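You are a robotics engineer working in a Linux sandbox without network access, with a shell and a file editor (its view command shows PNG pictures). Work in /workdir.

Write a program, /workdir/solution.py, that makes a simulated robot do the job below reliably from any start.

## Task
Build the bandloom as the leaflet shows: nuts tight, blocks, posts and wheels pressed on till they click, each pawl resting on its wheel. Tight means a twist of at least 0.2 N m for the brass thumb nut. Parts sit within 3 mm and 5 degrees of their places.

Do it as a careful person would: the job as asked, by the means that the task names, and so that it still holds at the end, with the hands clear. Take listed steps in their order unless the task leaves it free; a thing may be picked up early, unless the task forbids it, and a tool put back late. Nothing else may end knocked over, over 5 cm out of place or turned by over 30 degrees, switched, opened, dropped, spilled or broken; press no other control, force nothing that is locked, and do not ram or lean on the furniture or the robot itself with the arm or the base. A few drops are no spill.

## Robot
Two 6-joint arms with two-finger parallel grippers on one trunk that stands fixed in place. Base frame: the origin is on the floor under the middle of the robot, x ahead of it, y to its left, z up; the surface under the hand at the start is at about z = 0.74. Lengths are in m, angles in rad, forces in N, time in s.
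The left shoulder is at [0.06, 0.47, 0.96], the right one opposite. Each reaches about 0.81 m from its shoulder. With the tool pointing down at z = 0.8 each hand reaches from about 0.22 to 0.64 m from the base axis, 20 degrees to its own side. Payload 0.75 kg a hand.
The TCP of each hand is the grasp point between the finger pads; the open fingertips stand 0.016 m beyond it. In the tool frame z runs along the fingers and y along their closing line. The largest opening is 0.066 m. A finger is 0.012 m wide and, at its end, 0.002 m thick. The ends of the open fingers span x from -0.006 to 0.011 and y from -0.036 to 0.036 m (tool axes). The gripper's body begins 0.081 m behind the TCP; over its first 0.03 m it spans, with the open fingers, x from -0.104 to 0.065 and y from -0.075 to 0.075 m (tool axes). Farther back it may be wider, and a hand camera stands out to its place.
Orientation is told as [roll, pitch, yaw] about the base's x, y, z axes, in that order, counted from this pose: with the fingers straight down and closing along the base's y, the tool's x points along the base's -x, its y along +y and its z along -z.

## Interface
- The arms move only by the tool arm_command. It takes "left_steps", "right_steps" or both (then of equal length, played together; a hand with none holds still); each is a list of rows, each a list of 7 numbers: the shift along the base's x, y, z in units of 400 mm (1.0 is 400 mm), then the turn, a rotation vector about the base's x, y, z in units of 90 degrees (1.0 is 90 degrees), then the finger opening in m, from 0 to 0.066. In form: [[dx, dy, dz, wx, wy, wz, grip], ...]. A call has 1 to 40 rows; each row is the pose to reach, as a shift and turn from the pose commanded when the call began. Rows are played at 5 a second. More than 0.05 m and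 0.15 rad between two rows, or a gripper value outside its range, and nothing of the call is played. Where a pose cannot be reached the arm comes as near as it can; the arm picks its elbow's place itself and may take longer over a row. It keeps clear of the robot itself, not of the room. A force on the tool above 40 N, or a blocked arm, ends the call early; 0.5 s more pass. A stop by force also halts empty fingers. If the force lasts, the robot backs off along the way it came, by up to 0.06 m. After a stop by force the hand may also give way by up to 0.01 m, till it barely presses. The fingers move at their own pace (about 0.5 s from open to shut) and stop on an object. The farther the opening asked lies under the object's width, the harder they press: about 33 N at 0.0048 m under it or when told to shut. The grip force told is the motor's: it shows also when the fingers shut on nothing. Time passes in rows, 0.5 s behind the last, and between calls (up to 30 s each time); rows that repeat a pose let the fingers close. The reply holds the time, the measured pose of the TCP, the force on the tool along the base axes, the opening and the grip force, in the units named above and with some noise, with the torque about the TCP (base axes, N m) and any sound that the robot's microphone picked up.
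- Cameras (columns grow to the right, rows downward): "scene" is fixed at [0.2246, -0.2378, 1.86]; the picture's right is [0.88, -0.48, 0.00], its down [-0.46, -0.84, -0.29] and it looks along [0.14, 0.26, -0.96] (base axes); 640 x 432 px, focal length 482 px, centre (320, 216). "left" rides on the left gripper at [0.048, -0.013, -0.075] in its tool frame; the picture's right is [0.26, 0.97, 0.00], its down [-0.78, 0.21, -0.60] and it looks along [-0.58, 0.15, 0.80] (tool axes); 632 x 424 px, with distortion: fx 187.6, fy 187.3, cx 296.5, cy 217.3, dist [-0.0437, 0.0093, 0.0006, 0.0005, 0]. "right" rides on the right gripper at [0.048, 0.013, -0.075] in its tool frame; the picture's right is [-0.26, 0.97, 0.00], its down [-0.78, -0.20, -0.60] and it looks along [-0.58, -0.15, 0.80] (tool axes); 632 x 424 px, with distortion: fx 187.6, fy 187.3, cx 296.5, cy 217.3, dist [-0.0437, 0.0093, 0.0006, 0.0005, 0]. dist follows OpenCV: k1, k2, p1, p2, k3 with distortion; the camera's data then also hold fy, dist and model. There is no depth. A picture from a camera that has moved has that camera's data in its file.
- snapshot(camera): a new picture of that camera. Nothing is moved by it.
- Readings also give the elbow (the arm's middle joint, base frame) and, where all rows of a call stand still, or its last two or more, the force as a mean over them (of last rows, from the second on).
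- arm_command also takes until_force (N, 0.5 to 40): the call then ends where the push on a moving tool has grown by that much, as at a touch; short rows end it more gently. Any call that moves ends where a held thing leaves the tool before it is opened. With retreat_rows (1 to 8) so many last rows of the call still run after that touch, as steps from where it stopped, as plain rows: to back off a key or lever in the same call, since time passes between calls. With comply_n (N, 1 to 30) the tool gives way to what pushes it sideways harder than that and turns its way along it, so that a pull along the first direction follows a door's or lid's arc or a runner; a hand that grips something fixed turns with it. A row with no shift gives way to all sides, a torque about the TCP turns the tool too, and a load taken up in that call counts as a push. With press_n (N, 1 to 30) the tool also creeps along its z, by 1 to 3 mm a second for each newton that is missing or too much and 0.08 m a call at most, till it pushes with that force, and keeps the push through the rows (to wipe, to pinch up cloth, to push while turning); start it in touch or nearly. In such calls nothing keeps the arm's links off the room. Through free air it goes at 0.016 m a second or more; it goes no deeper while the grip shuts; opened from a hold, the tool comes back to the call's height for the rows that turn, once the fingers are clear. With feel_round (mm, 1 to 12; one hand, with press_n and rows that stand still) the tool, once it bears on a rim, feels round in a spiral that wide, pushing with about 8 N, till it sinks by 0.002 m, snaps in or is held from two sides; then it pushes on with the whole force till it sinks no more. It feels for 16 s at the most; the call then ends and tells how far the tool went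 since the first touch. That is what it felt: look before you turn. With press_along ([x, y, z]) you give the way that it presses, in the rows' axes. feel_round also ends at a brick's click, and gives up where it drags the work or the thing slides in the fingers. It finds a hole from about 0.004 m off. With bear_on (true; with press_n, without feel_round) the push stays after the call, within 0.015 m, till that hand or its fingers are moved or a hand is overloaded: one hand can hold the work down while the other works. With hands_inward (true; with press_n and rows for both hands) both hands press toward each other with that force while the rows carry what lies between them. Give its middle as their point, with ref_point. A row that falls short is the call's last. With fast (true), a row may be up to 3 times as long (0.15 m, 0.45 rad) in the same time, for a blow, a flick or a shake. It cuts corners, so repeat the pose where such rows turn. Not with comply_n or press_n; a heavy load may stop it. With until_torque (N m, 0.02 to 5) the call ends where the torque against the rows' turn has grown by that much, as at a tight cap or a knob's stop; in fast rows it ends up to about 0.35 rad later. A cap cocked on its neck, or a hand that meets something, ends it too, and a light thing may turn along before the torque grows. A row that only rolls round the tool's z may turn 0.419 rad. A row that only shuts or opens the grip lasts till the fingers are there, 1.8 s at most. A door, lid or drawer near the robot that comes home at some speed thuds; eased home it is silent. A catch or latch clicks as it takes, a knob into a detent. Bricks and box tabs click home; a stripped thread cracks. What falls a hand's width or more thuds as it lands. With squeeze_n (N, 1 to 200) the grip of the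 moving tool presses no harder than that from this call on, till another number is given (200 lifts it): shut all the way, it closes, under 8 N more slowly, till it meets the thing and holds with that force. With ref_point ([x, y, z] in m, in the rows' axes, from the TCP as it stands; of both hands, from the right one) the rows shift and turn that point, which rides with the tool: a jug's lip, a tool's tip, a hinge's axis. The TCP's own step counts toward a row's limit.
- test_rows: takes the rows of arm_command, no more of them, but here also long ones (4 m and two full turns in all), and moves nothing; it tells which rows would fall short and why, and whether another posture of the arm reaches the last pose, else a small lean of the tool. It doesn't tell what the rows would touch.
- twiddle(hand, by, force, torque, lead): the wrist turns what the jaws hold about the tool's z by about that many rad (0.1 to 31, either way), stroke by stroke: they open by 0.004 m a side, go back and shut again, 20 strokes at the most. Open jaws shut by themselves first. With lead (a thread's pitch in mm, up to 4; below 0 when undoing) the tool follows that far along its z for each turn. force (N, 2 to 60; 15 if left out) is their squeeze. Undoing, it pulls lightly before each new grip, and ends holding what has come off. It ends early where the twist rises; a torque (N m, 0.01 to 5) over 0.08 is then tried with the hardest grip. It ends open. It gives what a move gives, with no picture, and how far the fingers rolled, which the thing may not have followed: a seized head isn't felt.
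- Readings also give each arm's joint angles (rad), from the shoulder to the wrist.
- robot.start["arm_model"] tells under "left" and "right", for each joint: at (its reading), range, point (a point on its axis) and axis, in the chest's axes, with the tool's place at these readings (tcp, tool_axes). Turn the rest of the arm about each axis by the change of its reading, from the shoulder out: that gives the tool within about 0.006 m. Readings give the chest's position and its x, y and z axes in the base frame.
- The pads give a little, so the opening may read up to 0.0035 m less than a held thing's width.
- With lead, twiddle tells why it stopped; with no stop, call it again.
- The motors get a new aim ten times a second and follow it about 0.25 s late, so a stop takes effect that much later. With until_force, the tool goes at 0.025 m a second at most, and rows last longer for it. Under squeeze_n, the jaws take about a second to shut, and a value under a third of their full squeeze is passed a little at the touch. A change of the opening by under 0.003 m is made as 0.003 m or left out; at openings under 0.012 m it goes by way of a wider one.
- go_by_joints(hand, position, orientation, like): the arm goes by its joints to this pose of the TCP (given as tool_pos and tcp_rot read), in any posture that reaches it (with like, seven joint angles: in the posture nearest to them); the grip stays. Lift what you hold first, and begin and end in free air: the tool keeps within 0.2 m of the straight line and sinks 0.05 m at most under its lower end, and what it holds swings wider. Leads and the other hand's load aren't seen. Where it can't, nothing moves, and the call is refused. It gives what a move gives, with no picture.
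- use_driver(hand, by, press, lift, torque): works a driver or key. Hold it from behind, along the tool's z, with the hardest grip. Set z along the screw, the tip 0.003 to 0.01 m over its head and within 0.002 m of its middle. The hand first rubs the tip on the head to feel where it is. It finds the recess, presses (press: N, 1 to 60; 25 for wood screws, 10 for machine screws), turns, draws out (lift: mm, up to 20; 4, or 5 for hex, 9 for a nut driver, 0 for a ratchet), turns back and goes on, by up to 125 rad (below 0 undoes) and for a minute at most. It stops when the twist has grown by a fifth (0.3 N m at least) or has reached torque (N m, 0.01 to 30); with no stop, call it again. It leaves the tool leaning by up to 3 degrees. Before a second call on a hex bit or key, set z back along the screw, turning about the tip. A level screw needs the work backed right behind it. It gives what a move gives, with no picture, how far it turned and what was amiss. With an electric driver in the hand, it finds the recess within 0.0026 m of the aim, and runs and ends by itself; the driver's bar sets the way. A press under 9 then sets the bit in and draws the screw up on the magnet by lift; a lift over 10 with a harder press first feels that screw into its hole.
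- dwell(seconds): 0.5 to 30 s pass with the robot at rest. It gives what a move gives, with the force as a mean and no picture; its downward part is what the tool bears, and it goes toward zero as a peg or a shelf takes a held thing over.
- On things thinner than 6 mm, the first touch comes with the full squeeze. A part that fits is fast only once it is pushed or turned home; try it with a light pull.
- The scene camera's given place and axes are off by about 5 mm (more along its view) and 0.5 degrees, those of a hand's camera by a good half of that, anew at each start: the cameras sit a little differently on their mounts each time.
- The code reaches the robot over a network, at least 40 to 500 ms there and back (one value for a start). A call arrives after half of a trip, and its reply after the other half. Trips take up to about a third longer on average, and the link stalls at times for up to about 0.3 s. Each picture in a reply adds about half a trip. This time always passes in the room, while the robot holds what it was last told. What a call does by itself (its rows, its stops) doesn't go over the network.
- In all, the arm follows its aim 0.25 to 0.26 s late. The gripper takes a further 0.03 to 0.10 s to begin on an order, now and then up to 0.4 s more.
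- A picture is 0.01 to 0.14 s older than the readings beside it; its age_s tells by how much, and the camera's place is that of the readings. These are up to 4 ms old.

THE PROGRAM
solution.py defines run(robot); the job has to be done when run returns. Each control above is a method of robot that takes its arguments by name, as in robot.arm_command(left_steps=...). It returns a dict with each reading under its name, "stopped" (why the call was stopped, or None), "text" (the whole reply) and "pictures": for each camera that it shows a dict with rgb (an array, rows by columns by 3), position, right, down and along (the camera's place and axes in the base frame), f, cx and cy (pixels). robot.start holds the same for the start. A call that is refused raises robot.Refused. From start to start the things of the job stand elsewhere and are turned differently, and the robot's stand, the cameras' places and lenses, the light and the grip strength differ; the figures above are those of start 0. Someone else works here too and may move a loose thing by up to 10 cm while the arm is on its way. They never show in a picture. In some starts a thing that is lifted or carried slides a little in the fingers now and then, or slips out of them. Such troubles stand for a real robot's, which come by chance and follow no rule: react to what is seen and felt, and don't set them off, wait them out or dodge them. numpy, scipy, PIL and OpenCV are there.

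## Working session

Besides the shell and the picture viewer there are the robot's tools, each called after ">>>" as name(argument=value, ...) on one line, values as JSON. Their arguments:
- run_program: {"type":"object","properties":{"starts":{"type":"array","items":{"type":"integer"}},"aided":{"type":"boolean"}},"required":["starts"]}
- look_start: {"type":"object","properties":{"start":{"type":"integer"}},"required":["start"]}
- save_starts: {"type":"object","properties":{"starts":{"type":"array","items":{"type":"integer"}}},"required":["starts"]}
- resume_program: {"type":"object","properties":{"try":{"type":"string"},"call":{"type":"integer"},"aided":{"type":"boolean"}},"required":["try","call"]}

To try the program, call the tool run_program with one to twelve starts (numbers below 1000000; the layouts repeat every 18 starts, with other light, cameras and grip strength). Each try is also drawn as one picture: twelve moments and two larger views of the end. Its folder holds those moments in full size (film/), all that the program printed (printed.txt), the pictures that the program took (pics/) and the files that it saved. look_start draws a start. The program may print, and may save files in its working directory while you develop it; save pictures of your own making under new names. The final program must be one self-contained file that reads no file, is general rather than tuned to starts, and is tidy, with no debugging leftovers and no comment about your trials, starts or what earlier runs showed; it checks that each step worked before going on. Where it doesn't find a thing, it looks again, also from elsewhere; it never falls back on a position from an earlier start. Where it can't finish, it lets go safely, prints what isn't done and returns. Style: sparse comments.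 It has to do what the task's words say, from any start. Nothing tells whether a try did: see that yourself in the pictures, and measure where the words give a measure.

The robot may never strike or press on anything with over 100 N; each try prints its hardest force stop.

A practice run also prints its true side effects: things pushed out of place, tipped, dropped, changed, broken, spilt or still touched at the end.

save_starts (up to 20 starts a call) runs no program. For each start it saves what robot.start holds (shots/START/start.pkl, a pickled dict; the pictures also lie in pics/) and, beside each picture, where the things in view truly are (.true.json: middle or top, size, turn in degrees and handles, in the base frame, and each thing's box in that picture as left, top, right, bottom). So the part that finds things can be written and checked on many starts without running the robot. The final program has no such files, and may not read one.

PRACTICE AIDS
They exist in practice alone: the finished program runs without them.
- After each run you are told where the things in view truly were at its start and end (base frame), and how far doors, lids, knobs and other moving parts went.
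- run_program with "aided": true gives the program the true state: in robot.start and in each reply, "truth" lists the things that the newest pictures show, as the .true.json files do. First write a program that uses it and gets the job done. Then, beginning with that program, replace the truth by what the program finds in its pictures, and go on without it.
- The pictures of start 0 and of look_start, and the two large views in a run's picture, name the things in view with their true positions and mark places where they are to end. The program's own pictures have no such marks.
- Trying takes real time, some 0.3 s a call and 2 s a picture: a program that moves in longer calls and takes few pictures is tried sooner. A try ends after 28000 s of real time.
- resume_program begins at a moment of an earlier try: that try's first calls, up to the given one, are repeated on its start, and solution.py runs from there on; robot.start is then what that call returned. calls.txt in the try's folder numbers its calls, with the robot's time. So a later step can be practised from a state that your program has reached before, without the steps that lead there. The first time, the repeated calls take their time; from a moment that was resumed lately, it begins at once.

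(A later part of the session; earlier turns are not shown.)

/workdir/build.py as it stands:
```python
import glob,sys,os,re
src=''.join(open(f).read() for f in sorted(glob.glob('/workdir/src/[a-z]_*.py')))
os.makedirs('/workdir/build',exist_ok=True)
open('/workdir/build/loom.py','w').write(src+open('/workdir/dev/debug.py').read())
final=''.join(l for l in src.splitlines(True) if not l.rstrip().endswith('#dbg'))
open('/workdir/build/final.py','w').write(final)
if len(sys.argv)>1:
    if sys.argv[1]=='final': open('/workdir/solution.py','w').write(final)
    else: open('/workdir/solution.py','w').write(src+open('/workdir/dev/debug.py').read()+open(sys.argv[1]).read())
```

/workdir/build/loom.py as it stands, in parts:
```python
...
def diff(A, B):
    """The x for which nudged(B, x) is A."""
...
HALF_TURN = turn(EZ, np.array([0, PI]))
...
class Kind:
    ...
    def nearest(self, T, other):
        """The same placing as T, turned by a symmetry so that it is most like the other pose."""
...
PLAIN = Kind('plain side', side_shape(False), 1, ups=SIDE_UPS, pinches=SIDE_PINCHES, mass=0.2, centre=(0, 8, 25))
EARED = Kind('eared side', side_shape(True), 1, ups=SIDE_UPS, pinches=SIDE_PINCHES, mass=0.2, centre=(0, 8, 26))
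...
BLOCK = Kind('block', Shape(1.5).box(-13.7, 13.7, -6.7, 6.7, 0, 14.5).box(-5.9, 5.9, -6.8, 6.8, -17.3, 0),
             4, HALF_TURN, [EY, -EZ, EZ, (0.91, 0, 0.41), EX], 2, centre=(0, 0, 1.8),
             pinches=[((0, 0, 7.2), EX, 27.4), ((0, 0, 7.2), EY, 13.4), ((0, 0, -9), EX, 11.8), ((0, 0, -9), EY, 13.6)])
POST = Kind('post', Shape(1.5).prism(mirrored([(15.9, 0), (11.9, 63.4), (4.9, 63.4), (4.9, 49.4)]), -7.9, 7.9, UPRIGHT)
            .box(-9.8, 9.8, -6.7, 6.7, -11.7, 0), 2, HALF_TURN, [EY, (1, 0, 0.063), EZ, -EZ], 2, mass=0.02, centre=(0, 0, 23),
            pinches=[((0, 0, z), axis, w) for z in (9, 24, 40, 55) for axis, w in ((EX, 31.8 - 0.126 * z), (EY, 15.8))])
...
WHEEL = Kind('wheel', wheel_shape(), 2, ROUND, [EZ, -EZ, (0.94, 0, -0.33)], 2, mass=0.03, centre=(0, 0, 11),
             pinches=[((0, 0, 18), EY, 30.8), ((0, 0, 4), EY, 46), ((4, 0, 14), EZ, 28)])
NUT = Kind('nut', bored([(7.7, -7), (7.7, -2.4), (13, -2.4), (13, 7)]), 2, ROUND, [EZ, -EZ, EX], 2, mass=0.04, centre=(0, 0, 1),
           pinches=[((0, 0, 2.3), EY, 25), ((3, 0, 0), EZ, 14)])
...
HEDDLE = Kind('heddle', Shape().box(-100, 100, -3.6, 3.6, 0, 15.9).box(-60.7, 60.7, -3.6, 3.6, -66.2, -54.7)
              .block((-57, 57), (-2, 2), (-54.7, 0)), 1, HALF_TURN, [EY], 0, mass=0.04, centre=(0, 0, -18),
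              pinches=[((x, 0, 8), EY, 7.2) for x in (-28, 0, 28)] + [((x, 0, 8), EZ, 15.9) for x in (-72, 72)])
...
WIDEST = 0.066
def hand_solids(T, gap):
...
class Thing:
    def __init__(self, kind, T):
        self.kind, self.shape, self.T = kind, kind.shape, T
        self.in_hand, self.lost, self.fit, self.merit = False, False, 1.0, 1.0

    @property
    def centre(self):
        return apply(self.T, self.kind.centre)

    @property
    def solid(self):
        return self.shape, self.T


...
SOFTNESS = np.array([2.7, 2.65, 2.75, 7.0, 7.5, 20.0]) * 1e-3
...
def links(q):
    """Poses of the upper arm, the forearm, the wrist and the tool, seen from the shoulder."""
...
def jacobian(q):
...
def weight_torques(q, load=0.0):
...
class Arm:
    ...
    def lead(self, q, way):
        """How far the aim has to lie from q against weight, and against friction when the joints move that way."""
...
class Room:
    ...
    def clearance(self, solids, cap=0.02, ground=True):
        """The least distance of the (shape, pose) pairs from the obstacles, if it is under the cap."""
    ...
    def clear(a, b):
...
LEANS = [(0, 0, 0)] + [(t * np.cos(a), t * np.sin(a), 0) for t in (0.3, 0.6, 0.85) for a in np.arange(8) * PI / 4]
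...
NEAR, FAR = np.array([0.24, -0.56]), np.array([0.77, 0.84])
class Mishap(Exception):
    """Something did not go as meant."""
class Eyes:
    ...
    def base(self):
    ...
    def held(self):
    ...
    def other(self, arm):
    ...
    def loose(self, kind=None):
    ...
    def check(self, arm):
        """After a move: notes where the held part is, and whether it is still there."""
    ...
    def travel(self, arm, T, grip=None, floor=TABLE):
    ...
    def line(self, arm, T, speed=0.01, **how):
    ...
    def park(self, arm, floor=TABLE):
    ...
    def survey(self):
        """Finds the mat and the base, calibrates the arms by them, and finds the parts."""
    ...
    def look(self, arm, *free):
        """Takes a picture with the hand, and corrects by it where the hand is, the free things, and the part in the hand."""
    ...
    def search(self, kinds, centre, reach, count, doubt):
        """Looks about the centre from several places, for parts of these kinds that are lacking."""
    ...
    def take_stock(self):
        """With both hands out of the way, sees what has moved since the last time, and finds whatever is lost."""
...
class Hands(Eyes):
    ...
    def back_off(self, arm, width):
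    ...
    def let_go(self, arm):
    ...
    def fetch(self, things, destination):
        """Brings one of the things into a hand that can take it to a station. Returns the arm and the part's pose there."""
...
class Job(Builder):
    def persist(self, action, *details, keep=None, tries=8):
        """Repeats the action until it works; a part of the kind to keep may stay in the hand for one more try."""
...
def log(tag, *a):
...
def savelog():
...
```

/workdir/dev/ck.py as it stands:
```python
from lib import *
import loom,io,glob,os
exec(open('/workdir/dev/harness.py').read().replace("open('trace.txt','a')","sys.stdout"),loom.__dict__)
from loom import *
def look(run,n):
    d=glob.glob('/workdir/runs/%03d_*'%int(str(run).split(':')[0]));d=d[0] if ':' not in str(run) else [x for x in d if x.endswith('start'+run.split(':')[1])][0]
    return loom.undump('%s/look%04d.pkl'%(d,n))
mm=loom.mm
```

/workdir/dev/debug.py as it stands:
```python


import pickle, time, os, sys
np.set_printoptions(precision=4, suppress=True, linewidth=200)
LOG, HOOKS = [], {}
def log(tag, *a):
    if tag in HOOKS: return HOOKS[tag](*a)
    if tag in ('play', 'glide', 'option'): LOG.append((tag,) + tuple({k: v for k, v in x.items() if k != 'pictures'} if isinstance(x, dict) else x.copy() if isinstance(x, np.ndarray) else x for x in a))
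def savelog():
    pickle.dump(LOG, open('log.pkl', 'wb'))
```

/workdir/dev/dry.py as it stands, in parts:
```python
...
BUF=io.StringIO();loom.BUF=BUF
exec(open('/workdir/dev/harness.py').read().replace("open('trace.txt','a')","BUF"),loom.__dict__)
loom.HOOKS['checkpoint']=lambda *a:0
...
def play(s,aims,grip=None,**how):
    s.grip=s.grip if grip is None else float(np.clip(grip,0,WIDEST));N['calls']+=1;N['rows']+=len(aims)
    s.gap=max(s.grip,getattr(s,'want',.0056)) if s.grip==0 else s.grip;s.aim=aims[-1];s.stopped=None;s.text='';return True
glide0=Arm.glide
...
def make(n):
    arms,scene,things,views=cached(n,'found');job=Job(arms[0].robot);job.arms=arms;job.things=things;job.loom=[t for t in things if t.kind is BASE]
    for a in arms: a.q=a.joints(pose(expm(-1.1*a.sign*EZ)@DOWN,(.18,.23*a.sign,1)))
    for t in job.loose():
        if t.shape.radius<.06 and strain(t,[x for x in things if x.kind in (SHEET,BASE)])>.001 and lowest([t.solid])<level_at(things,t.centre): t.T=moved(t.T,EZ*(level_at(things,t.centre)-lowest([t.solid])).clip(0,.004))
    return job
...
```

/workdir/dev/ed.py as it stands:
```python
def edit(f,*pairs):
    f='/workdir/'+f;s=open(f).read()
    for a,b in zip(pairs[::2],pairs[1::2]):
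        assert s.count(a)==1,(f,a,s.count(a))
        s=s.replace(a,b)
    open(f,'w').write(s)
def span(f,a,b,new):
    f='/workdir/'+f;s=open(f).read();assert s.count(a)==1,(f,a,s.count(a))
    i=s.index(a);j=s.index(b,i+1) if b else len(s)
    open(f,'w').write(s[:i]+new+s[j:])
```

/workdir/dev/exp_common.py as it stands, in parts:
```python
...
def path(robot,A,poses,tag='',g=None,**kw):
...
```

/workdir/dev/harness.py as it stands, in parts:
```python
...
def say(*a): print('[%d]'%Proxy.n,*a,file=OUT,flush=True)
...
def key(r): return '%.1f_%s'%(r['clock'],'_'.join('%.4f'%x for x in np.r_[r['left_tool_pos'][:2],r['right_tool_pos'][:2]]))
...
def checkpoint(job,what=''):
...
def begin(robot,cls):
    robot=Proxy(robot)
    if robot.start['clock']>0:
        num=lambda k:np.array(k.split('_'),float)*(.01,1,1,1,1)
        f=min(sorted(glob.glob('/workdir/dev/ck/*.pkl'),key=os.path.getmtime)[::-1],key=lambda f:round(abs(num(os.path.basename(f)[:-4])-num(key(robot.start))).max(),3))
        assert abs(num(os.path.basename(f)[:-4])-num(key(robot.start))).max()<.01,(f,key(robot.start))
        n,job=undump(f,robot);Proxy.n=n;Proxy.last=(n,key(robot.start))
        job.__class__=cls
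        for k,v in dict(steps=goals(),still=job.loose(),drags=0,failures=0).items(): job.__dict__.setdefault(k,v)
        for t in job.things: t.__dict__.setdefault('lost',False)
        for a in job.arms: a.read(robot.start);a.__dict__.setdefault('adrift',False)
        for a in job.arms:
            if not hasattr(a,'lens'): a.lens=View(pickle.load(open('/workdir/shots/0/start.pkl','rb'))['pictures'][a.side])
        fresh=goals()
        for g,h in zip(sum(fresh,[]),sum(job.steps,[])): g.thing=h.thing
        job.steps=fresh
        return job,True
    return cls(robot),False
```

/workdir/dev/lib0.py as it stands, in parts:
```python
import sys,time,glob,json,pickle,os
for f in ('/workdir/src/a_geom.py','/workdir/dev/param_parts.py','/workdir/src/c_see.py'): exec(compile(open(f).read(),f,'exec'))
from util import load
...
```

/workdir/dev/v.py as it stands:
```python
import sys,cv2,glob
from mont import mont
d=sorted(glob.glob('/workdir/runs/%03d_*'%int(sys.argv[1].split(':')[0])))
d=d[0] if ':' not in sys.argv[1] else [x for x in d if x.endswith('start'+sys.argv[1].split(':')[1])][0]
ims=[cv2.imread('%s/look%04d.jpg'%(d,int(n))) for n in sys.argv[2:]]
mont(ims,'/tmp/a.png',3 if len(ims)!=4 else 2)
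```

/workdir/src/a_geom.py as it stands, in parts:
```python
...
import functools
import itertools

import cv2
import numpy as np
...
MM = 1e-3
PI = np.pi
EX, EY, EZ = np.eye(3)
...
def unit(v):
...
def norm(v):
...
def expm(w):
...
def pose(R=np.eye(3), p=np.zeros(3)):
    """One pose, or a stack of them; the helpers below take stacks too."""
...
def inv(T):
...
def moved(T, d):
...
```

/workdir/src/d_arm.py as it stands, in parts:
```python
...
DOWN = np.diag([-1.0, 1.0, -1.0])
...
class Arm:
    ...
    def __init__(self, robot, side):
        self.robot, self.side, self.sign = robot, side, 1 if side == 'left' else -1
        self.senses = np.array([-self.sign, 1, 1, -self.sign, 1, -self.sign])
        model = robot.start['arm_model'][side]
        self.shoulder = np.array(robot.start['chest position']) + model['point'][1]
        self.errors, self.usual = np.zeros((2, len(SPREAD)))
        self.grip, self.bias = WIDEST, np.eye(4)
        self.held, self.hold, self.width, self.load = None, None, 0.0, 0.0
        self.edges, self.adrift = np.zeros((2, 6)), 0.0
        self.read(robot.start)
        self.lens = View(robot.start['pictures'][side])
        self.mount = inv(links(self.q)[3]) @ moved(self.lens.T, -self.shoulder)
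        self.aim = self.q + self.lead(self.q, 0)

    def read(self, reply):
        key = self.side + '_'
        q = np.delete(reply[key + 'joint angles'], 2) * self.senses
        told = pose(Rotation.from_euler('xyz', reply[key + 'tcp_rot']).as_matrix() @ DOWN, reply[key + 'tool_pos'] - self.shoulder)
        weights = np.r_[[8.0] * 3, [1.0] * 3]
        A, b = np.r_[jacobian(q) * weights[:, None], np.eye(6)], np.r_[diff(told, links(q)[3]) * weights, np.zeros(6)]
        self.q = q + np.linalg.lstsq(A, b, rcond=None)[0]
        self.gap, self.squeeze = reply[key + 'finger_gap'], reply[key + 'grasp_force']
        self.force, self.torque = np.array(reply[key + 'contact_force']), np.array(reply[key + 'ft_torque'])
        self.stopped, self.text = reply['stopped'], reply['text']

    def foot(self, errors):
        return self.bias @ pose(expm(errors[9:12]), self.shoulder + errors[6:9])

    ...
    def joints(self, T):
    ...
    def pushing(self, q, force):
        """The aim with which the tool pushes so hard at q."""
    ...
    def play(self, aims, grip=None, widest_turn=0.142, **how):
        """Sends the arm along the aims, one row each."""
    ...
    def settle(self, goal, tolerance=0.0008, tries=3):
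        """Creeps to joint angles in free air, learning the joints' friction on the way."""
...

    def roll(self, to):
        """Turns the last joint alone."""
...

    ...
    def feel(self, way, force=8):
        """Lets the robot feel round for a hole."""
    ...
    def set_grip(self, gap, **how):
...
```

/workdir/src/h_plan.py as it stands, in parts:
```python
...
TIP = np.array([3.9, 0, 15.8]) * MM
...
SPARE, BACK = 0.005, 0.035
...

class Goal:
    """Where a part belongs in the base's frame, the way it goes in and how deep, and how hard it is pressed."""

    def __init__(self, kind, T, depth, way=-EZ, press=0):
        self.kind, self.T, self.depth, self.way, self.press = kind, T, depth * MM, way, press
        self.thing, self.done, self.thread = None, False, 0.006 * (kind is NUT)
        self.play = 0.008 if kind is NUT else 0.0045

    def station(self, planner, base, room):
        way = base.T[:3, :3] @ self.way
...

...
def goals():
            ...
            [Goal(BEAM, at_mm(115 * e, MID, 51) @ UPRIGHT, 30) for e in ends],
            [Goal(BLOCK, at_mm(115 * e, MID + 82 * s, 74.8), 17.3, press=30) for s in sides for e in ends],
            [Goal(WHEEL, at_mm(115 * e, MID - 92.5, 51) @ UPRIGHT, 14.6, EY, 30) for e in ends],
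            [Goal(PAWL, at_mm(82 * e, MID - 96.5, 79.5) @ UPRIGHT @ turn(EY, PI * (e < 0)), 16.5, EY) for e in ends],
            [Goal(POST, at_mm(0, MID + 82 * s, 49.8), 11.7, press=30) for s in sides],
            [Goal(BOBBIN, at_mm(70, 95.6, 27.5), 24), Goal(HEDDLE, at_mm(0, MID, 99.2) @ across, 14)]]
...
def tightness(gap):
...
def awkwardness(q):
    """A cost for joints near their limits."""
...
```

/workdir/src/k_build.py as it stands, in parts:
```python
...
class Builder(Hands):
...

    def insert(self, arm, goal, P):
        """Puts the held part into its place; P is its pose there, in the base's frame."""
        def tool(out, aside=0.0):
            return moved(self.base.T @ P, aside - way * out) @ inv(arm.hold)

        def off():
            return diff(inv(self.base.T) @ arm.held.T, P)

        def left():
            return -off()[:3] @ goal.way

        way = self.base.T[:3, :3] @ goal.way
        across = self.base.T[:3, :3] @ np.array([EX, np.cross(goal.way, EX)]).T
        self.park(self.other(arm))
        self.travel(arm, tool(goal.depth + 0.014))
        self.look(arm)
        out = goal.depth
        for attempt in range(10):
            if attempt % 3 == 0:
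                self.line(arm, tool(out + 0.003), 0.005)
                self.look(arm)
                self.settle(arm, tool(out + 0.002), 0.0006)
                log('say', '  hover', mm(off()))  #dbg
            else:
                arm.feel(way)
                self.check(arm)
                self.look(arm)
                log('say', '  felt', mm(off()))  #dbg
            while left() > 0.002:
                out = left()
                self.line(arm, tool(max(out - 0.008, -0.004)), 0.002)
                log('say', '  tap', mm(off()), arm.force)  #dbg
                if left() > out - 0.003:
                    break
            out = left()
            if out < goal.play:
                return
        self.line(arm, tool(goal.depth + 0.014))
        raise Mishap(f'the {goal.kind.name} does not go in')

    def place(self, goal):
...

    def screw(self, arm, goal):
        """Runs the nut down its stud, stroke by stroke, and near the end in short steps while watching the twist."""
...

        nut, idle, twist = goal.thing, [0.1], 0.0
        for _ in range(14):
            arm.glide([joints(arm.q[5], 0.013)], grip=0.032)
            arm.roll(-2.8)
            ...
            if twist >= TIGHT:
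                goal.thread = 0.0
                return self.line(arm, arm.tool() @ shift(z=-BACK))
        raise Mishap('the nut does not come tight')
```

View /workdir/runs/035_start0/film.png

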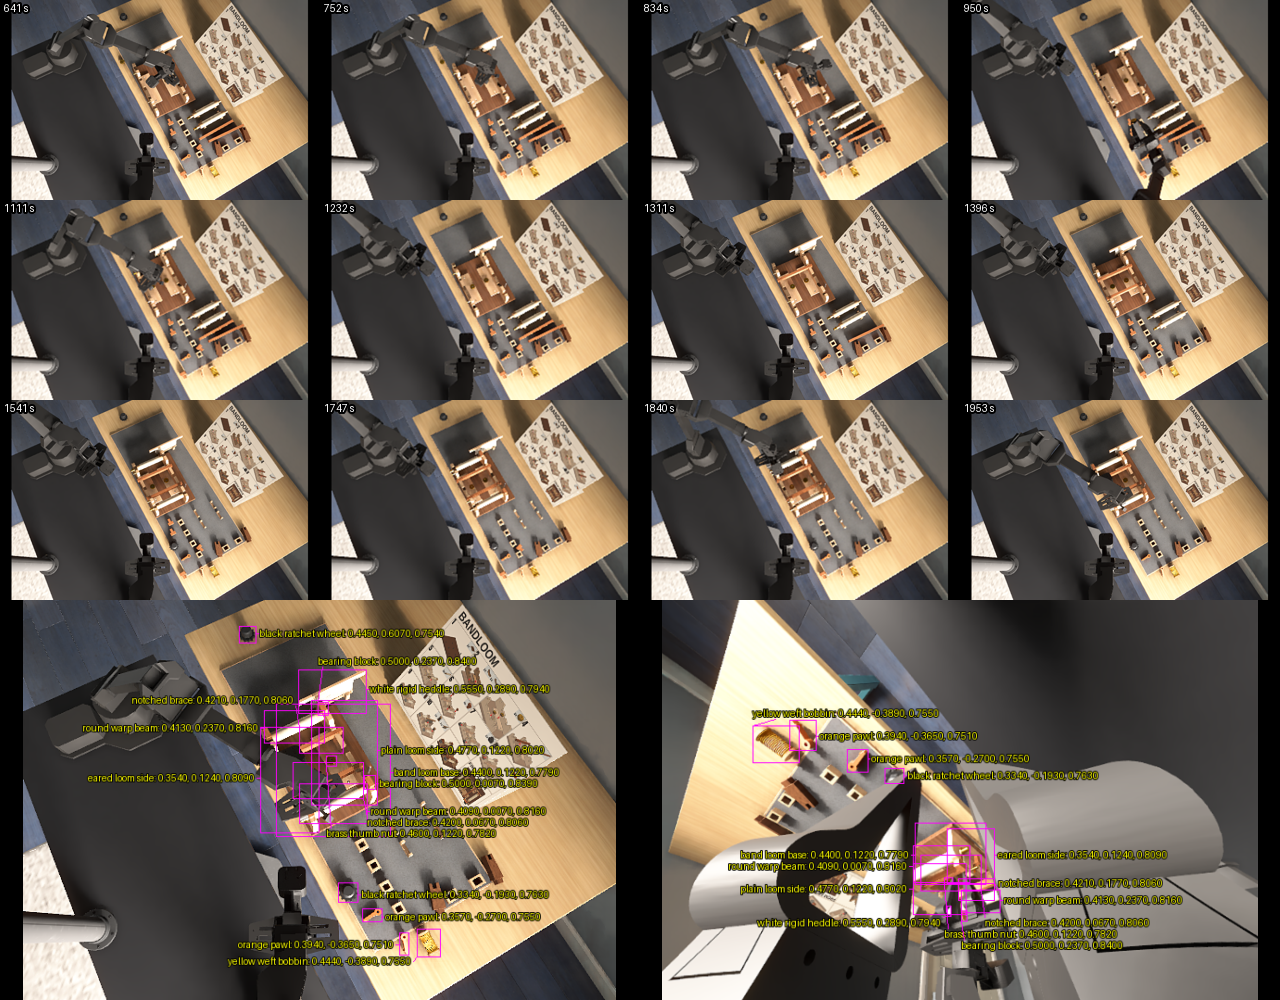

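```bash
cd /workdir/dev; cat > t_glide.py <<'EOF'
from ck import *
import pickle,sys
r=sys.argv[1].split(':');d=[x for x in sorted(glob.glob('/workdir/runs/%03d_*'%int(r[0]))) if len(r)==1 or x.endswith('start'+r[1])][0]
L=pickle.load(open(d+'/log.pkl','rb'))
C=[l.split() for l in open(d+'/calls.txt') if l[0].isdigit()];t=np.array([float(c[1]) for c in C])
rows=[]
for i,x in enumerate(L):
    if x[0]!='glide': continue
    _,side,q0,q,way,aim,push,load=x
    j=i+1
    while j+1<len(L) and L[j+1][0]=='play' and not np.allclose(L[j][2],aim): j+=1
    if j>=len(L) or L[j][0]!='play': continue
    R=L[j][4];n=int(C[np.argmin(abs(t-R['clock']))][0])
    rows.append((n,side,q0,q,way,L[j][3],push.any(),aim+SOFTNESS*weight_torques(q,load)-q))
if len(sys.argv)>2:
  for n,side,q0,q,way,qf,p,e in rows:
    if int(sys.argv[2])<=n<=int(sys.argv[3]): print(n,side[0],'move',mm(q-q0,0),'| err',mm(qf-q,0),'| edge',mm(e,0),'|',mm(diff(links(qf)[3],links(q)[3])[:3]))
else:
  for s in ('left','right'):
    for lo,hi in ((0,.0006),(.0006,.004),(.004,.02),(.02,.1),(.1,9)):
        out=[]
        for k in range(6):
            E=np.array([(r[5]-r[3])[k]*np.sign(r[4][k]+1e-9) for r in rows if r[1]==s and not r[6] and lo<abs(r[3]-r[2])[k]<=hi])*1e3
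            out.append('%3d %4.1f+-%3.1f'%(len(E),np.median(E),1.48*np.median(abs(E-np.median(E)))) if len(E) else ' '*13)
        print(s[0],'%5.1f'%(lo*1e3),' | '.join(out))
EOF
python t_glide.py 35; python t_glide.py 35 762 775;python t_glide.py 35 905 920
```

```text
l   0.0  38 -0.2+-0.5 |   4 -0.2+-0.4 |   7  3.5+-6.2 |  34 -0.3+-2.1 |   6 -1.3+-2.9 |  14  1.9+-1.7
l   0.6  83 -0.3+-1.8 |  37 -0.1+-2.3 |  34 -1.1+-1.9 |  86 -0.1+-2.5 |  37 -0.3+-4.2 |  86 -0.7+-2.3
l   4.0  44  0.5+-2.9 |  74 -2.3+-6.1 |  90 -3.4+-6.7 |  41 -1.3+-4.0 |  53 -2.5+-4.8 |  60 -0.7+-4.3
l  20.0   7  0.2+-0.8 |  56  2.2+-7.1 |  39 -1.3+-12.6 |  12  0.6+-2.4 |  69 -2.1+-5.9 |  10  0.1+-4.8
l 100.0  25  0.6+-3.7 |  26  3.7+-6.5 |  27  0.7+-7.7 |  24 -0.7+-4.8 |  32 -2.1+-5.9 |  27 -0.6+-4.4
r   0.0  18 -0.2+-0.3 |   5 -0.1+-0.5 |   3  1.5+-2.7 |   4 -0.3+-0.4 |   2 -1.1+-3.7 |   4  0.5+-3.5
r   0.6  20 -0.5+-1.0 |  10 -0.6+-0.5 |  13  0.9+-3.3 |  25 -1.4+-2.2 |  12 -0.2+-3.0 |  26 -1.3+-2.9
r   4.0  15  1.1+-1.2 |   9 -1.1+-2.5 |  28  0.1+-4.2 |  13 -1.1+-6.4 |  21  1.5+-7.5 |  19 -0.0+-4.9
r  20.0  16  0.0+-3.0 |  36 -0.9+-3.2 |  29  1.9+-5.4 |  23  0.5+-4.2 |  35 -0.3+-5.7 |  16  3.0+-6.4
r 100.0  26  2.2+-3.1 |  35 -1.3+-3.1 |  22  2.2+-5.7 |  30 -0.9+-3.4 |  25  1.4+-5.0 |  30 -1.5+-6.9
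762 l move 504 -301 458 310 269 -1099 | err 5 10 -19 4 9 1 | edge -3 -4 6 0 -3 -1 | 4.1 1.6 0.3
764 l move -33 25 -0 65 6 -48 | err -0 1 -7 -2 4 1 | edge -3 -4 6 0 -3 -1 | 0.8 -1.0 1.3
766 l move -7 -5 15 17 -11 -9 | err 2 5 -12 0 2 6 | edge -3 -4 6 0 -3 -1 | 2.7 -0.3 0.6
767 l move -2 -5 12 -0 -2 -6 | err 1 -1 -0 2 -2 1 | edge -3 -4 6 0 -3 -2 | 0.9 0.4 0.7
768 l move -1 1 0 -2 2 -1 | err 1 -0 -2 2 4 -2 | edge -3 -4 6 0 -3 -2 | 0.3 1.0 0.7
769 l move -2 9 12 -1 -22 1 | err -4 4 -9 -4 2 -1 | edge -3 -3 6 -0 -3 -2 | 0.2 -3.6 0.2
770 l move 4 5 19 4 -22 -1 | err -4 0 -16 -3 8 -4 | edge -3 -3 6 -0 -3 -2 | 1.4 -3.5 4.3
771 l move 4 5 20 3 -18 3 | err -3 -6 -11 -2 3 -2 | edge -3 -3 6 -0 -3 -2 | 2.0 -3.1 5.9
774 l move -6 70 -98 14 105 0 | err -3 -23 14 1 12 -1 | edge -3 -3 6 -0 -3 -2 | -4.1 1.3 7.8
775 l move 0 0 0 0 0 0 | err 0 -3 7 -1 -2 -0 | edge -3 25 21 -5 -5 -2 | -1.4 0.7 -0.8
907 l move -70 -3 -37 545 562 -5014 | err -1 -8 16 1 -10 -0 | edge -2 -0 1 1 -1 -3 | -1.1 1.2 -0.6
909 l move -10 82 -120 22 111 -8 | err -6 -8 4 4 5 -8 | edge -2 -0 1 1 -1 -3 | -2.9 -0.0 3.2
911 l move -2 38 -58 13 45 5 | err -3 -5 9 -1 -12 -1 | edge -2 -0 1 1 -1 -3 | -1.5 -1.5 -0.4
912 l move 3 5 -9 1 12 1 | err -3 2 1 2 -1 -1 | edge -2 0 0 1 0 -3 | -1.1 -0.4 -1.2
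913 l move 3 -2 -1 -2 1 1 | err -2 -6 1 -1 2 0 | edge -1 0 -0 0 0 -3 | -1.2 -0.5 3.0
914 l move 2 10 8 1 -15 -1 | err -2 -3 -2 -1 -2 -7 | edge -1 1 -0 1 0 -3 | -0.7 -1.8 2.2
915 l move 2 8 12 1 -13 7 | err -2 0 -1 -4 -5 -0 | edge -1 1 -0 1 0 -3 | -1.3 -2.1 0.0
916 l move 2 7 14 5 -16 -1 | err -2 -9 -4 -3 3 -3 | edge -1 1 -0 1 0 -3 | -0.9 -1.9 6.0
919 l move 3 16 -9 -10 9 18 | err 1 -12 0 -4 -2 1 | edge -1 1 -0 1 0 -3 | 0.4 -1.4 6.3
920 l move 0 0 0 0 0 0 | err -0 -3 6 -0 -6 -0 | edge -1 32 17 -2 -4 -3 | -0.1 0.1 -0.3
```

```bash
cd /workdir/dev; python v.py 35 765 773 780 784 868 881; grep -E "^\[(76[0-9]|77[0-9]|78[0-4]|86[0-9]|87[0-9]|88[01])\].*hold " ../runs/035_start0/trace.txt
```

```text
[761]   hold 1.4 0.0 -0.9 2.4 -0.8 -20.3 fit 0.66
[763]   hold 0.7 0.4 -0.6 -0.8 81.2 6.1 fit 0.73
[765]   hold 0.1 0.3 0.3 -12.8 11.2 -5.1 fit 0.68
[773]   hold -0.3 0.1 0.5 -0.5 21.7 -8.4 fit 0.64
[781]   hold 0.3 0.0 -0.1 4.4 35.5 3.3 fit 0.67
[860]   hold 1.6 -0.0 -1.1 18.0 89.9 -2.9 fit 0.67
[862]   hold 0.1 -0.1 -0.2 9.8 36.2 -5.0 fit 0.65
[868]   hold -0.6 0.4 -0.1 -18.0 -51.4 -5.7 fit 0.64
[878]   hold -0.0 -0.0 0.4 -5.5 55.2 10.0 fit 0.67[ WARN:0@0.013] global loadsave.cpp:275 findDecoder imread_('/workdir/runs/035_start0/look0780.jpg'): can't open/read file: check file path/integrity
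Traceback (most recent call last):
  File "/workdir/dev/v.py", line 6, in <module>
    mont(ims,'/tmp/a.png',3 if len(ims)!=4 else 2)
    ~~~~^^^^^^^^^^^^^^^^^^^^^^^^^^^^^^^^^^^^^^^^^^
  File "/workdir/dev/mont.py", line 8, in mont
    a=cv2.resize(a,None,fx=k,fy=k,interpolation=cv2.INTER_CUBIC if k>1 else cv2.INTER_AREA)
cv2.error: OpenCV(4.12.0) /io/opencv/modules/imgproc/src/resize.cpp:4208: error: (-215:Assertion failed) !ssize.empty() in function 'resize'
```

```bash
cd /workdir/dev; ls ../runs/035_start0/look07[6-8]*.jpg | sed 's/.*look//' | tr '\n' ' '; python v.py 35 765 773 781 784
```

```text
0761.jpg 0763.jpg 0765.jpg 0773.jpg 0781.jpg 0784.jpg 0789.jpg 
```

View /tmp/a.png

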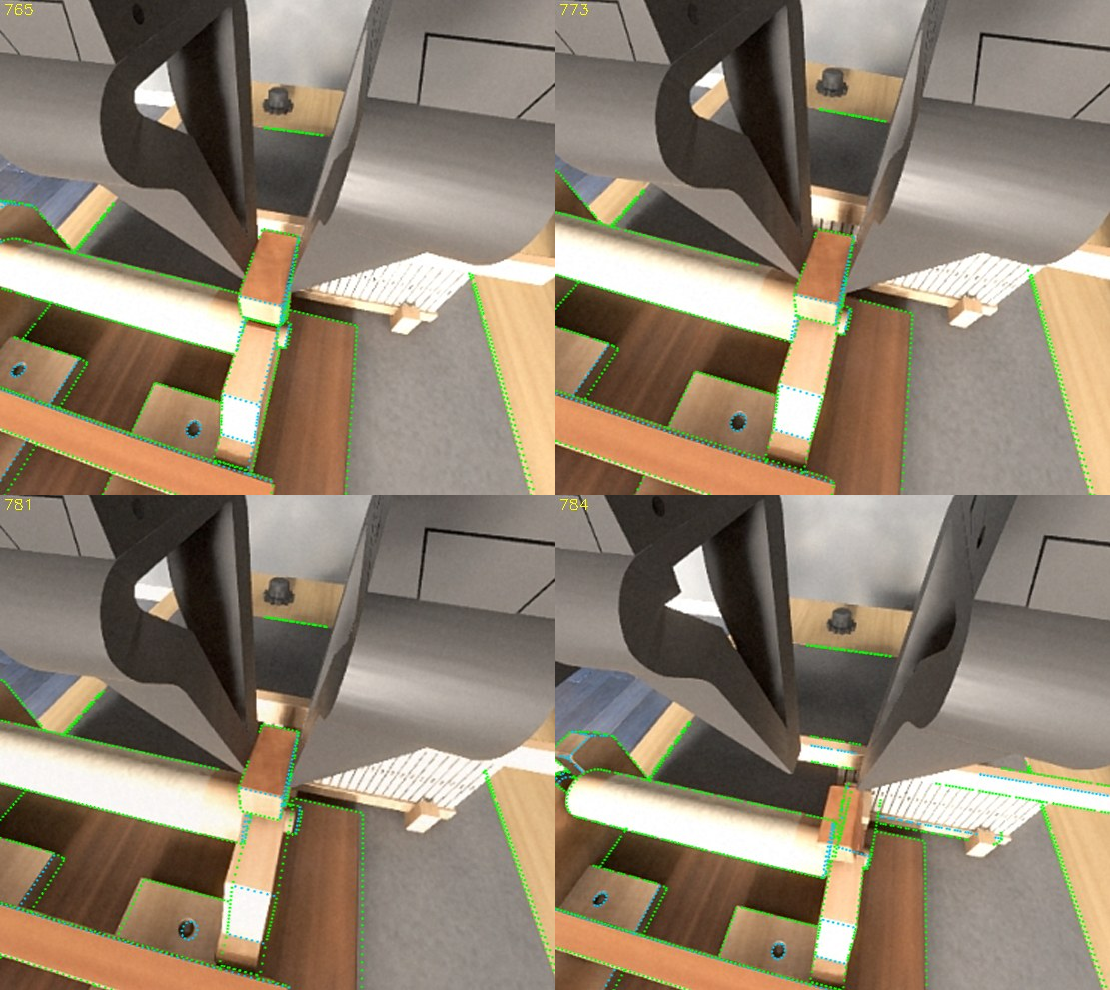

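```bash
cd /workdir/dev; cat > t_aim.py <<'EOF'
from ck import *
import pickle,sys
L=pickle.load(open(glob.glob('/workdir/runs/%03d_*'%int(sys.argv[1]))[0]+'/log.pkl','rb'))
for s in ('left','right'):
    X=[];Y=[];G=[]
    for x in L:
        if x[0]!='play' or x[1]!=s or x[4]['stopped']: continue
        _,side,aim,q,R=x
        w=np.r_[R[s+'_contact_force'],R[s+'_ft_torque']]
        X.append(-jacobian(q).T@w);Y.append(aim-q);G.append(-weight_torques(q))
    X,Y,G=map(np.array,(X,Y,G))
    for k in range(6):
        A=np.c_[X[:,k],G[:,k],np.ones(len(X))];w=np.ones(len(X))
        for _ in range(10):
            c=np.linalg.lstsq(A*w[:,None],Y[:,k]*w,rcond=None)[0];r=Y[:,k]-A@c;w=1/np.sqrt(1+(r/.002)**2)
        print(s,k,len(X),'coef',c*1e3,'mad %.1f'%(1480*np.median(abs(r))),'raw %.1f'%(1480*np.median(abs(Y[:,k]-SOFTNESS[k]*G[:,k]))),'diff mad %.1f'%(1480*np.median(abs(np.diff(r)))/1.41))
EOF
python t_aim.py 35
```

```text
left 0 433 coef [ 3.3801  0.     -1.4733] mad 3.3 raw 4.0 diff mad 1.9
left 1 433 coef [ 4.6099  2.7614 -0.3298] mad 7.6 raw 10.3 diff mad 3.6
left 2 433 coef [ 3.2274  5.1291 13.8862] mad 6.2 raw 11.7 diff mad 3.9
left 3 433 coef [ 5.7546 12.7239 -0.3176] mad 2.3 raw 2.2 diff mad 2.0
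left 4 433 coef [ 2.2492  2.7682 -2.7763] mad 4.7 raw 5.5 diff mad 3.2
left 5 433 coef [47.7768  0.     -0.9617] mad 4.5 raw 4.6 diff mad 3.3
right 0 116 coef [0.9259 0.     0.5432] mad 1.7 raw 2.2 diff mad 1.5
right 1 116 coef [-0.0027  3.0213  2.4567] mad 3.0 raw 3.1 diff mad 2.7
right 2 116 coef [ 1.2571 -0.0465 -6.2956] mad 4.1 raw 4.9 diff mad 2.4
right 3 116 coef [7.0907 8.8368 0.7244] mad 3.4 raw 3.9 diff mad 3.1
right 4 116 coef [ 4.6675 12.6343 -1.6185] mad 3.5 raw 4.1 diff mad 2.9
right 5 116 coef [27.2608  0.      0.4459] mad 5.0 raw 5.5 diff mad 3.6
```

```bash
cd /workdir; cat > /tmp/e.py <<'EOF'
import sys; sys.path.insert(0,'dev')
from ed import *
edit('src/d_arm.py',"        self.stopped, self.text = reply['stopped'], reply['text']\n","""        self.stopped = reply['stopped']
        self.heard += re.findall('snap|click|pop', ' '.join(re.findall('heard:(.*)', reply['text'])))
""")
edit('src/d_arm.py',"        self.edges, self.adrift = np.zeros((2, 6)), 0.0\n","        self.edges, self.adrift, self.heard = np.zeros((2, 6)), 0.0, []\n")
edit('src/d_arm.py',"    def roll(self, to):",'''    def steer(self, miss):
        """Shifts all later aims against a miss of the tool, as far as it exceeds the usual scatter."""
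        shift = unit(miss) * np.clip(0.7 * (norm(miss) - 0.0007), 0, 0.002)
        self.aim = self.aim + np.linalg.solve(jacobian(self.q), np.r_[shift, 0, 0, 0])
        self.adrift = max(self.adrift, min(1.0, 300 * norm(shift)))

    def roll(self, to):''')
edit('src/d_arm.py',"        shift = unit(miss) * np.clip(0.7 * (norm(miss) - 0.0007), 0, 0.002)\n","        step = unit(miss) * np.clip(0.7 * (norm(miss) - 0.0007), 0, 0.002)\n")
edit('src/d_arm.py',"np.r_[shift, 0, 0, 0])","np.r_[step, 0, 0, 0])")
edit('src/d_arm.py',"300 * norm(shift)","300 * norm(step)")
edit('src/a_geom.py',"import itertools\n","import itertools\nimport re\n")
edit('dev/harness.py',"for a in job.arms: a.read(robot.start);","for a in job.arms: a.__dict__.setdefault('heard',[]);a.read(robot.start);")
edit('dev/harness.py',"g.thing=h.thing","g.thing=h.thing;g.done=h.thing is not None")
span('src/h_plan.py',"class Goal:","    def station(",'''class Goal:
    """Where a part belongs in the base's frame, and the way it goes in and how deep."""

    def __init__(self, kind, T, depth, way=-EZ):
        self.kind, self.T, self.depth, self.way = kind, T, depth * MM, way
        self.thing, self.done, self.thread = None, False, 0.006 * (kind is NUT)
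        self.play = 0.008 if kind is NUT else 0.0045

''')
edit('src/h_plan.py',", 17.3, press=30)",", 17.3)")
edit('src/h_plan.py',", 11.7, press=30)",", 11.7)")
edit('src/h_plan.py',"14.6, EY, 30)","14.6, EY)")
span('src/k_build.py',"    def insert(self","    def screw(",'''    def insert(self, arm, goal, P):
        """Puts the held part into its place; P is its pose there, in the base's frame."""
        def tool(out):
            return moved(self.base.T @ P, -way * out) @ inv(arm.hold)

        def off():
            return diff(inv(self.base.T) @ arm.held.T, P)

        def left():
            return -off()[:3] @ goal.way

        def go(out, free):
            self.line(arm, tool(out), 0.002)
            arm.steer(self.base.T[:3, :3] @ (off()[:3] * free))
            log('say', '  tap', mm(off()), arm.force)  #dbg

        way = self.base.T[:3, :3] @ goal.way
        self.park(self.other(arm))
        self.travel(arm, tool(goal.depth + 0.014))
        self.look(arm)
        out = goal.depth
        for attempt in range(10):
            if attempt % 3 == 0:
                self.line(arm, tool(out + 0.003), 0.005)
                self.look(arm)
                self.settle(arm, tool(out + 0.002), 0.0006)
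                log('say', '  hover', mm(off()))  #dbg
            else:
                arm.feel(way)
                self.check(arm)
                self.look(arm)
                log('say', '  felt', mm(off()))  #dbg
            while left() > 0.002:
                out = left()
                go(max(out - 0.008, -0.004), 1 - abs(goal.way))
                if left() > out - 0.003:
                    break
            out = left()
            if out < goal.play:
                break
        else:
            self.line(arm, tool(goal.depth + 0.014))
            raise Mishap(f'the {goal.kind.name} does not go in')
        if goal.kind in (BLOCK, POST, HEDDLE):
            self.look(arm)
            for _ in range(4):
                if abs(off()[1]) > 0.0011:
                    go(left() + 0.002, EY)

    def place(self, goal):
        if not goal.thing:
            if not self.held and not self.loose(goal.kind):
                self.search([goal.kind], (NEAR + FAR) / 2, 0.7, 12, 0.3)
            things = self.held or self.loose(goal.kind)
            if not things:
                raise Mishap(f'no {goal.kind.name} is to be found')
            arm, T = self.fetch(things, lambda planner: goal.station(planner, self.base, self.room()))
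            arm.heard.clear()
            self.insert(arm, goal, inv(self.base.T) @ T)
            log('checkpoint', self, 'inserted ' + goal.kind.name)  #dbg
            self.release(arm, goal)
        if goal.kind is NUT:
            self.screw(goal)
        elif not goal.done:
            self.press_home(goal)
        log('checkpoint', self, 'placed ' + goal.kind.name)  #dbg

    def release(self, arm, goal):
        thing = arm.held
        if goal.kind in (BLOCK, POST, WHEEL):
            self.press(arm, self.base.T[:3, :3] @ goal.way, 24)
        self.let_go(arm)
        goal.thing, goal.done = thing, arm.snapped if goal.kind in (NUT, BLOCK, POST, WHEEL) else True
        thing.T = goal.kind.nearest(self.base.T @ goal.T @ shift(z=goal.thread), thing.T)
        self.look(arm, thing)
        log('say', '  placed', mm(diff(inv(self.base.T) @ thing.T, goal.kind.nearest(goal.T, inv(self.base.T) @ thing.T))), '%.2f' % thing.fit)  #dbg
        thing.T = goal.kind.nearest(self.base.T @ goal.T, thing.T)
        self.loom.append(thing)

    def press(self, arm, way, limit):
        """Pushes harder and harder until the part snaps in or gives way, and then only lightly."""
        q, start = arm.q, arm.tool()
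        for force in range(6, 60, 4):
            if arm.snapped or arm.stopped or force > 6 and -arm.force @ way > limit or (arm.tool() - start)[:3, 3] @ way > 0.008:
                break
            arm.play([arm.pushing(q, way * force)] * 3)
            log('say', '  press', force, mm(diff(inv(self.base.T) @ arm.tool(), inv(self.base.T) @ start)[:3]), arm.force)  #dbg
        arm.play(np.linspace(arm.aim, arm.pushing(arm.q, 4 * way), 4)[1:])

    def approach(self, place, gap, leans):
        """Takes the hand that suits best to just behind a pose of the fingertips, given in the base's frame, leaning if need be.

        Returns the arm and the tool's pose at that place.
        """
        def cost(arm, G, lean):
            T = self.base.T @ G
            reach = awkwardness(arm.joints(np.array([T, T @ shift(z=-BACK)]))).max() + norm(lean) ** 2
            return reach + tightness(room.clearance(hand_solids(T @ shift(z=-0.006), gap), 0.01)) if reach < np.inf else reach

        room = self.room()
        options = [(arm, place @ pose(expm(lean)) @ flip @ pose(p=-TIP), lean) for arm in self.arms for flip in HALF_TURN for lean in np.array(leans)]
        arm, G, _ = min(options, key=lambda option: cost(*option))
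        self.park(self.other(arm))
        self.travel(arm, self.base.T @ G @ shift(z=-BACK), gap)
        self.look(arm)
        return arm, G

    def press_home(self, goal):
        """Pushes a block or a post down with the fingertips, or pinches a wheel against the side's wall."""
        x, y, z = goal.T[:3, 3]
        if goal.kind is WHEEL:
            place = pose(expm(-0.27 * np.sign(x) * EZ) @ DOWN, (x + 0.0165 * np.sign(x), y - 0.0065, z + 0.003))
            arm, G = self.approach(place, WIDEST, np.outer((0, -0.3, 0.3), EY))
            arm.heard.clear()
            self.reach(arm, self.base, G)
            arm.set_grip(0)
            log('say', '  pinch', mm(arm.gap), arm.squeeze, mm(diff(inv(self.base.T) @ arm.tool(), G)))  #dbg
            self.back_off(arm, WIDEST)
        else:
            place = pose(expm(PI / 2 * EZ * (goal.kind is POST)) @ DOWN, (x, y, z + goal.kind.shape.hi[2] + 0.006))
            arm, G = self.approach(place, 0.015 if goal.kind is POST else 0.003, LEANS[:17])
            arm.heard.clear()
            self.reach(arm, self.base, G)
            self.line(arm, moved(arm.tool(), -0.004 * EZ), 0.002)
            self.press(arm, -EZ, 33)
            self.line(arm, arm.tool() @ shift(z=-BACK))
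        goal.done = arm.snapped
        if not goal.done:
            raise Mishap(f'the {goal.kind.name} does not click')

''')
edit('src/k_build.py',"    def screw(self, arm, goal):","    def screw(self, goal):")
edit('src/k_build.py',"        nut, idle, twist = goal.thing, [0.1], 0.0\n","""        nut, idle, twist = goal.thing, [0.1], 0.0
        arm, _ = self.approach(pose(DOWN, goal.T[:3, 3] + 0.013 * EZ), 0.032, [(0, 0, 0)])
""")
edit('src/k_build.py',"""                goal.thread = 0.0
                return""","""                goal.thread, goal.done = 0.0, True
                return""")
edit('src/d_arm.py',"    def foot(self, errors):",'''    @property
    def snapped(self):
        return bool(self.heard) and self.heard[-1] != 'pop'

    def foot(self, errors):''')
edit('dev/dry.py',"s.stopped=None;s.text='';","s.stopped=None;s.heard+=['snap']*(s.grip<.016 and not s.held);")
edit('dev/dry.py',"    for a in arms: a.q=","    for a in arms: a.heard=[];a.q=")
EOF
python /tmp/e.py
cat > dev/x_j.py <<'EOF'
exec(open('/workdir/dev/harness.py').read())
UPTO=10
def run(robot):
    job,resumed=begin(robot,Job)
    try:
        if not resumed: job.survey();checkpoint(job,'survey')
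        if len(job.loom)==1 and not any(t.kind in (PLAIN,EARED) for t in job.held): job.persist(job.site_base)
        for goal in sum(job.steps[:UPTO],[]):
            if goal.done: continue
            arm=next((a for a in job.arms if a.held),None)
            try:
                if arm and resumed and norm((arm.held.T-job.base.T@goal.T)[:3,3])<.009: job.release(arm,goal)
                if not goal.done: job.persist(job.place,goal,keep=goal.kind,tries=3)
            except Mishap as m:
                say('GAVE UP',goal.kind.name,m)
                if job.held: break
        job.take_stock()
    except Exception: say(traceback.format_exc()[-600:])
    savelog()
EOF
python build.py dev/x_j.py; cd dev; python dry.py 0; grep -E "pinch|FAIL|NOROUTE" /tmp/dry0.txt
```

```text
Traceback (most recent call last):
  File "/workdir/dev/dry.py", line 55, in <module>
    try: job.take_stock();job.place(goal)
                          ~~~~~~~~~^^^^^^
  File "/workdir/build/loom.py", line 2135, in place
    self.screw(goal)
    ~~~~~~~~~~^^^^^^
TypeError: screw() missing 1 required positional argument: 'goal'
```

```bash
cd /workdir; sed -i 's/^def screw(s,arm,goal):.*/def screw(s,goal):\n    for arm in s.arms: arm.turned=0;arm.want=.025\n    screw0(s,goal)/' dev/dry.py; cd dev; python dry.py 0; grep -E "pinch|FAIL|NOROUTE" /tmp/dry0.txt
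```

```text
0 49s 829 6042 211 base [0.449 0.109] -97 str 3.8 site 5 closes 37 oor 0 []
[0]   pinch 30.8 0.1 -0.0 -0.0 -0.0 -0.0 0.0 0.0
[0]   pinch 30.8 0.1 -0.0 -0.0 -0.0 -0.0 0.0 0.0
```

>>> resume_program(try="035_start0", call=733)

```text
start 0: the program crashed; ended at 1532 s after 0 calls; force stops 0; side effects: none; picture: runs/036_start0/film.png
truly, at the start (base frame, m): band loom base middle [0.53, 0.092, 0.779], turned -90.0 degrees; eared loom side middle [0.431, 0.501, 0.793], turned 174.0 degrees; plain loom side middle [0.495, 0.367, 0.786], turned 180.0 degrees; notched brace middle [0.559, -0.226, 0.76], turned 0.0 degrees; round warp beam middle [0.558, -0.109, 0.771], turned -90.0 degrees; notched brace middle [0.593, -0.264, 0.76], turned -4.0 degrees; round warp beam middle [0.558, -0.171, 0.771], turned -90.0 degrees; orange pawl middle [0.357, -0.269, 0.755], turned 180.0 degrees; orange pawl middle [0.394, -0.363, 0.752], turned -107.0 degrees; white rigid heddle middle [0.555, 0.289, 0.794], turned -90.0 degrees; yellow weft bobbin middle [0.444, -0.389, 0.755], turned 178.0 degrees; brass thumb nut middle [0.359, 0.233, 0.756], turned 171.0 degrees; brass thumb nut middle [0.311, 0.344, 0.749], turned 175.0 degrees; black ratchet wheel middle [0.313, 0.107, 0.762], turned 105.0 degrees; black ratchet wheel middle [0.334, -0.192, 0.763], turned -144.0 degrees; bearing block middle [0.38, -0.073, 0.756], turned 170.0 degrees
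truly, at the end (base frame, m): band loom base middle [0.443, 0.12, 0.779], turned -93.0 degrees; eared loom side middle [0.356, 0.124, 0.809], turned -93.0 degrees; plain loom side middle [0.479, 0.119, 0.802], turned 88.0 degrees; notched brace middle [0.425, 0.176, 0.806], turned -2.0 degrees; round warp beam middle [0.409, 0.006, 0.816], turned -92.0 degrees; notched brace middle [0.42, 0.066, 0.806], turned 178.0 degrees; round warp beam middle [0.42, 0.236, 0.816], turned 88.0 degrees; orange pawl middle [0.357, -0.269, 0.755], turned 180.0 degrees; orange pawl middle [0.394, -0.364, 0.751], turned -107.0 degrees; white rigid heddle middle [0.555, 0.289, 0.794], turned -90.0 degrees; yellow weft bobbin middle [0.444, -0.389, 0.755], turned 178.0 degrees; brass thumb nut middle [0.462, 0.12, 0.782], turned 124.0 degrees; brass thumb nut middle [0.374, 0.089, 0.782], turned 55.0 degrees; black ratchet wheel middle [0.445, 0.607, 0.754], turned 178.0 degrees; black ratchet wheel middle [0.334, -0.192, 0.763], turned -144.0 degrees; bearing block middle [0.375, -0.079, 0.756], turned 0.0 degrees
Traceback (most recent call last):
  File "solution.py", line 2276, in run
    job,resumed=begin(robot,Job)
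                ~~~~~^^^^^^^^^^^
  File "<string>", line 68, in begin
AssertionError: ('/workdir/dev/ck/1532.0_0.1855_0.2333_0.4055_0.0138.pkl', '1531.6_0.1853_0.2333_0.3948_0.0121')
```

```bash
cd /workdir; cat > /tmp/e.py <<'EOF'
import sys; sys.path.insert(0,'dev')
from ed import *
edit('dev/harness.py',".max()<.01,(f,key(robot.start))\n",".max()<.03,(f,key(robot.start))\n")
edit('dev/harness.py',"        for a in job.arms:\n            if not hasattr","        for a in job.arms:\n            if abs(a.aim-a.q-a.lead(a.q,0)).max()>.015 and not a.held: a.aim,a.adrift=a.q+a.lead(a.q,0),1.\n            if not hasattr")
EOF
python /tmp/e.py; python build.py dev/x_j.py
```

```text
(no output)
```

>>> resume_program(try="035_start0", call=733)

```text
start 0: the program ran to its end; ended at 3695 s after 836 calls; force stops 0; side effects: none; picture: runs/037_start0/film.png
truly, at the start (base frame, m): band loom base middle [0.53, 0.092, 0.779], turned -90.0 degrees; eared loom side middle [0.431, 0.501, 0.793], turned 174.0 degrees; plain loom side middle [0.495, 0.367, 0.786], turned 180.0 degrees; notched brace middle [0.559, -0.226, 0.76], turned 0.0 degrees; round warp beam middle [0.558, -0.109, 0.771], turned -90.0 degrees; notched brace middle [0.593, -0.264, 0.76], turned -4.0 degrees; round warp beam middle [0.558, -0.171, 0.771], turned -90.0 degrees; orange pawl middle [0.357, -0.269, 0.755], turned 180.0 degrees; orange pawl middle [0.394, -0.363, 0.752], turned -107.0 degrees; white rigid heddle middle [0.555, 0.289, 0.794], turned -90.0 degrees; yellow weft bobbin middle [0.444, -0.389, 0.755], turned 178.0 degrees; brass thumb nut middle [0.359, 0.233, 0.756], turned 171.0 degrees; brass thumb nut middle [0.311, 0.344, 0.749], turned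 175.0 degrees; black ratchet wheel middle [0.313, 0.107, 0.762], turned 105.0 degrees; black ratchet wheel middle [0.334, -0.192, 0.763], turned -144.0 degrees; bearing block middle [0.38, -0.073, 0.756], turned 170.0 degrees
truly, at the end (base frame, m): band loom base middle [0.493, 0.115, 0.779], turned -109.0 degrees; eared loom side middle [0.411, 0.143, 0.809], turned -108.0 degrees; plain loom side middle [0.528, 0.103, 0.802], turned 71.0 degrees; notched brace middle [0.491, 0.173, 0.806], turned -19.0 degrees; round warp beam middle [0.43, 0.015, 0.816], turned -109.0 degrees; notched brace middle [0.456, 0.069, 0.806], turned 162.0 degrees; round warp beam middle [0.504, 0.232, 0.816], turned 71.0 degrees; orange pawl middle [0.357, -0.27, 0.755], turned 180.0 degrees; orange pawl middle [0.394, -0.364, 0.751], turned -108.0 degrees; white rigid heddle middle [0.457, 0.094, 0.81], turned -108.0 degrees; yellow weft bobbin middle [0.444, -0.389, 0.755], turned 178.0 degrees; brass thumb nut middle [0.512, 0.109, 0.782], turned 108.0 degrees; brass thumb nut middle [0.418, 0.102, 0.782], turned 39.0 degrees; black ratchet wheel middle [0.41, 0.264, 0.816], turned 71.0 degrees; black ratchet wheel middle [0.334, -0.193, 0.763], turned -144.0 degrees; bearing block middle [0.376, -0.079, 0.756], turned 0.0 degrees
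```

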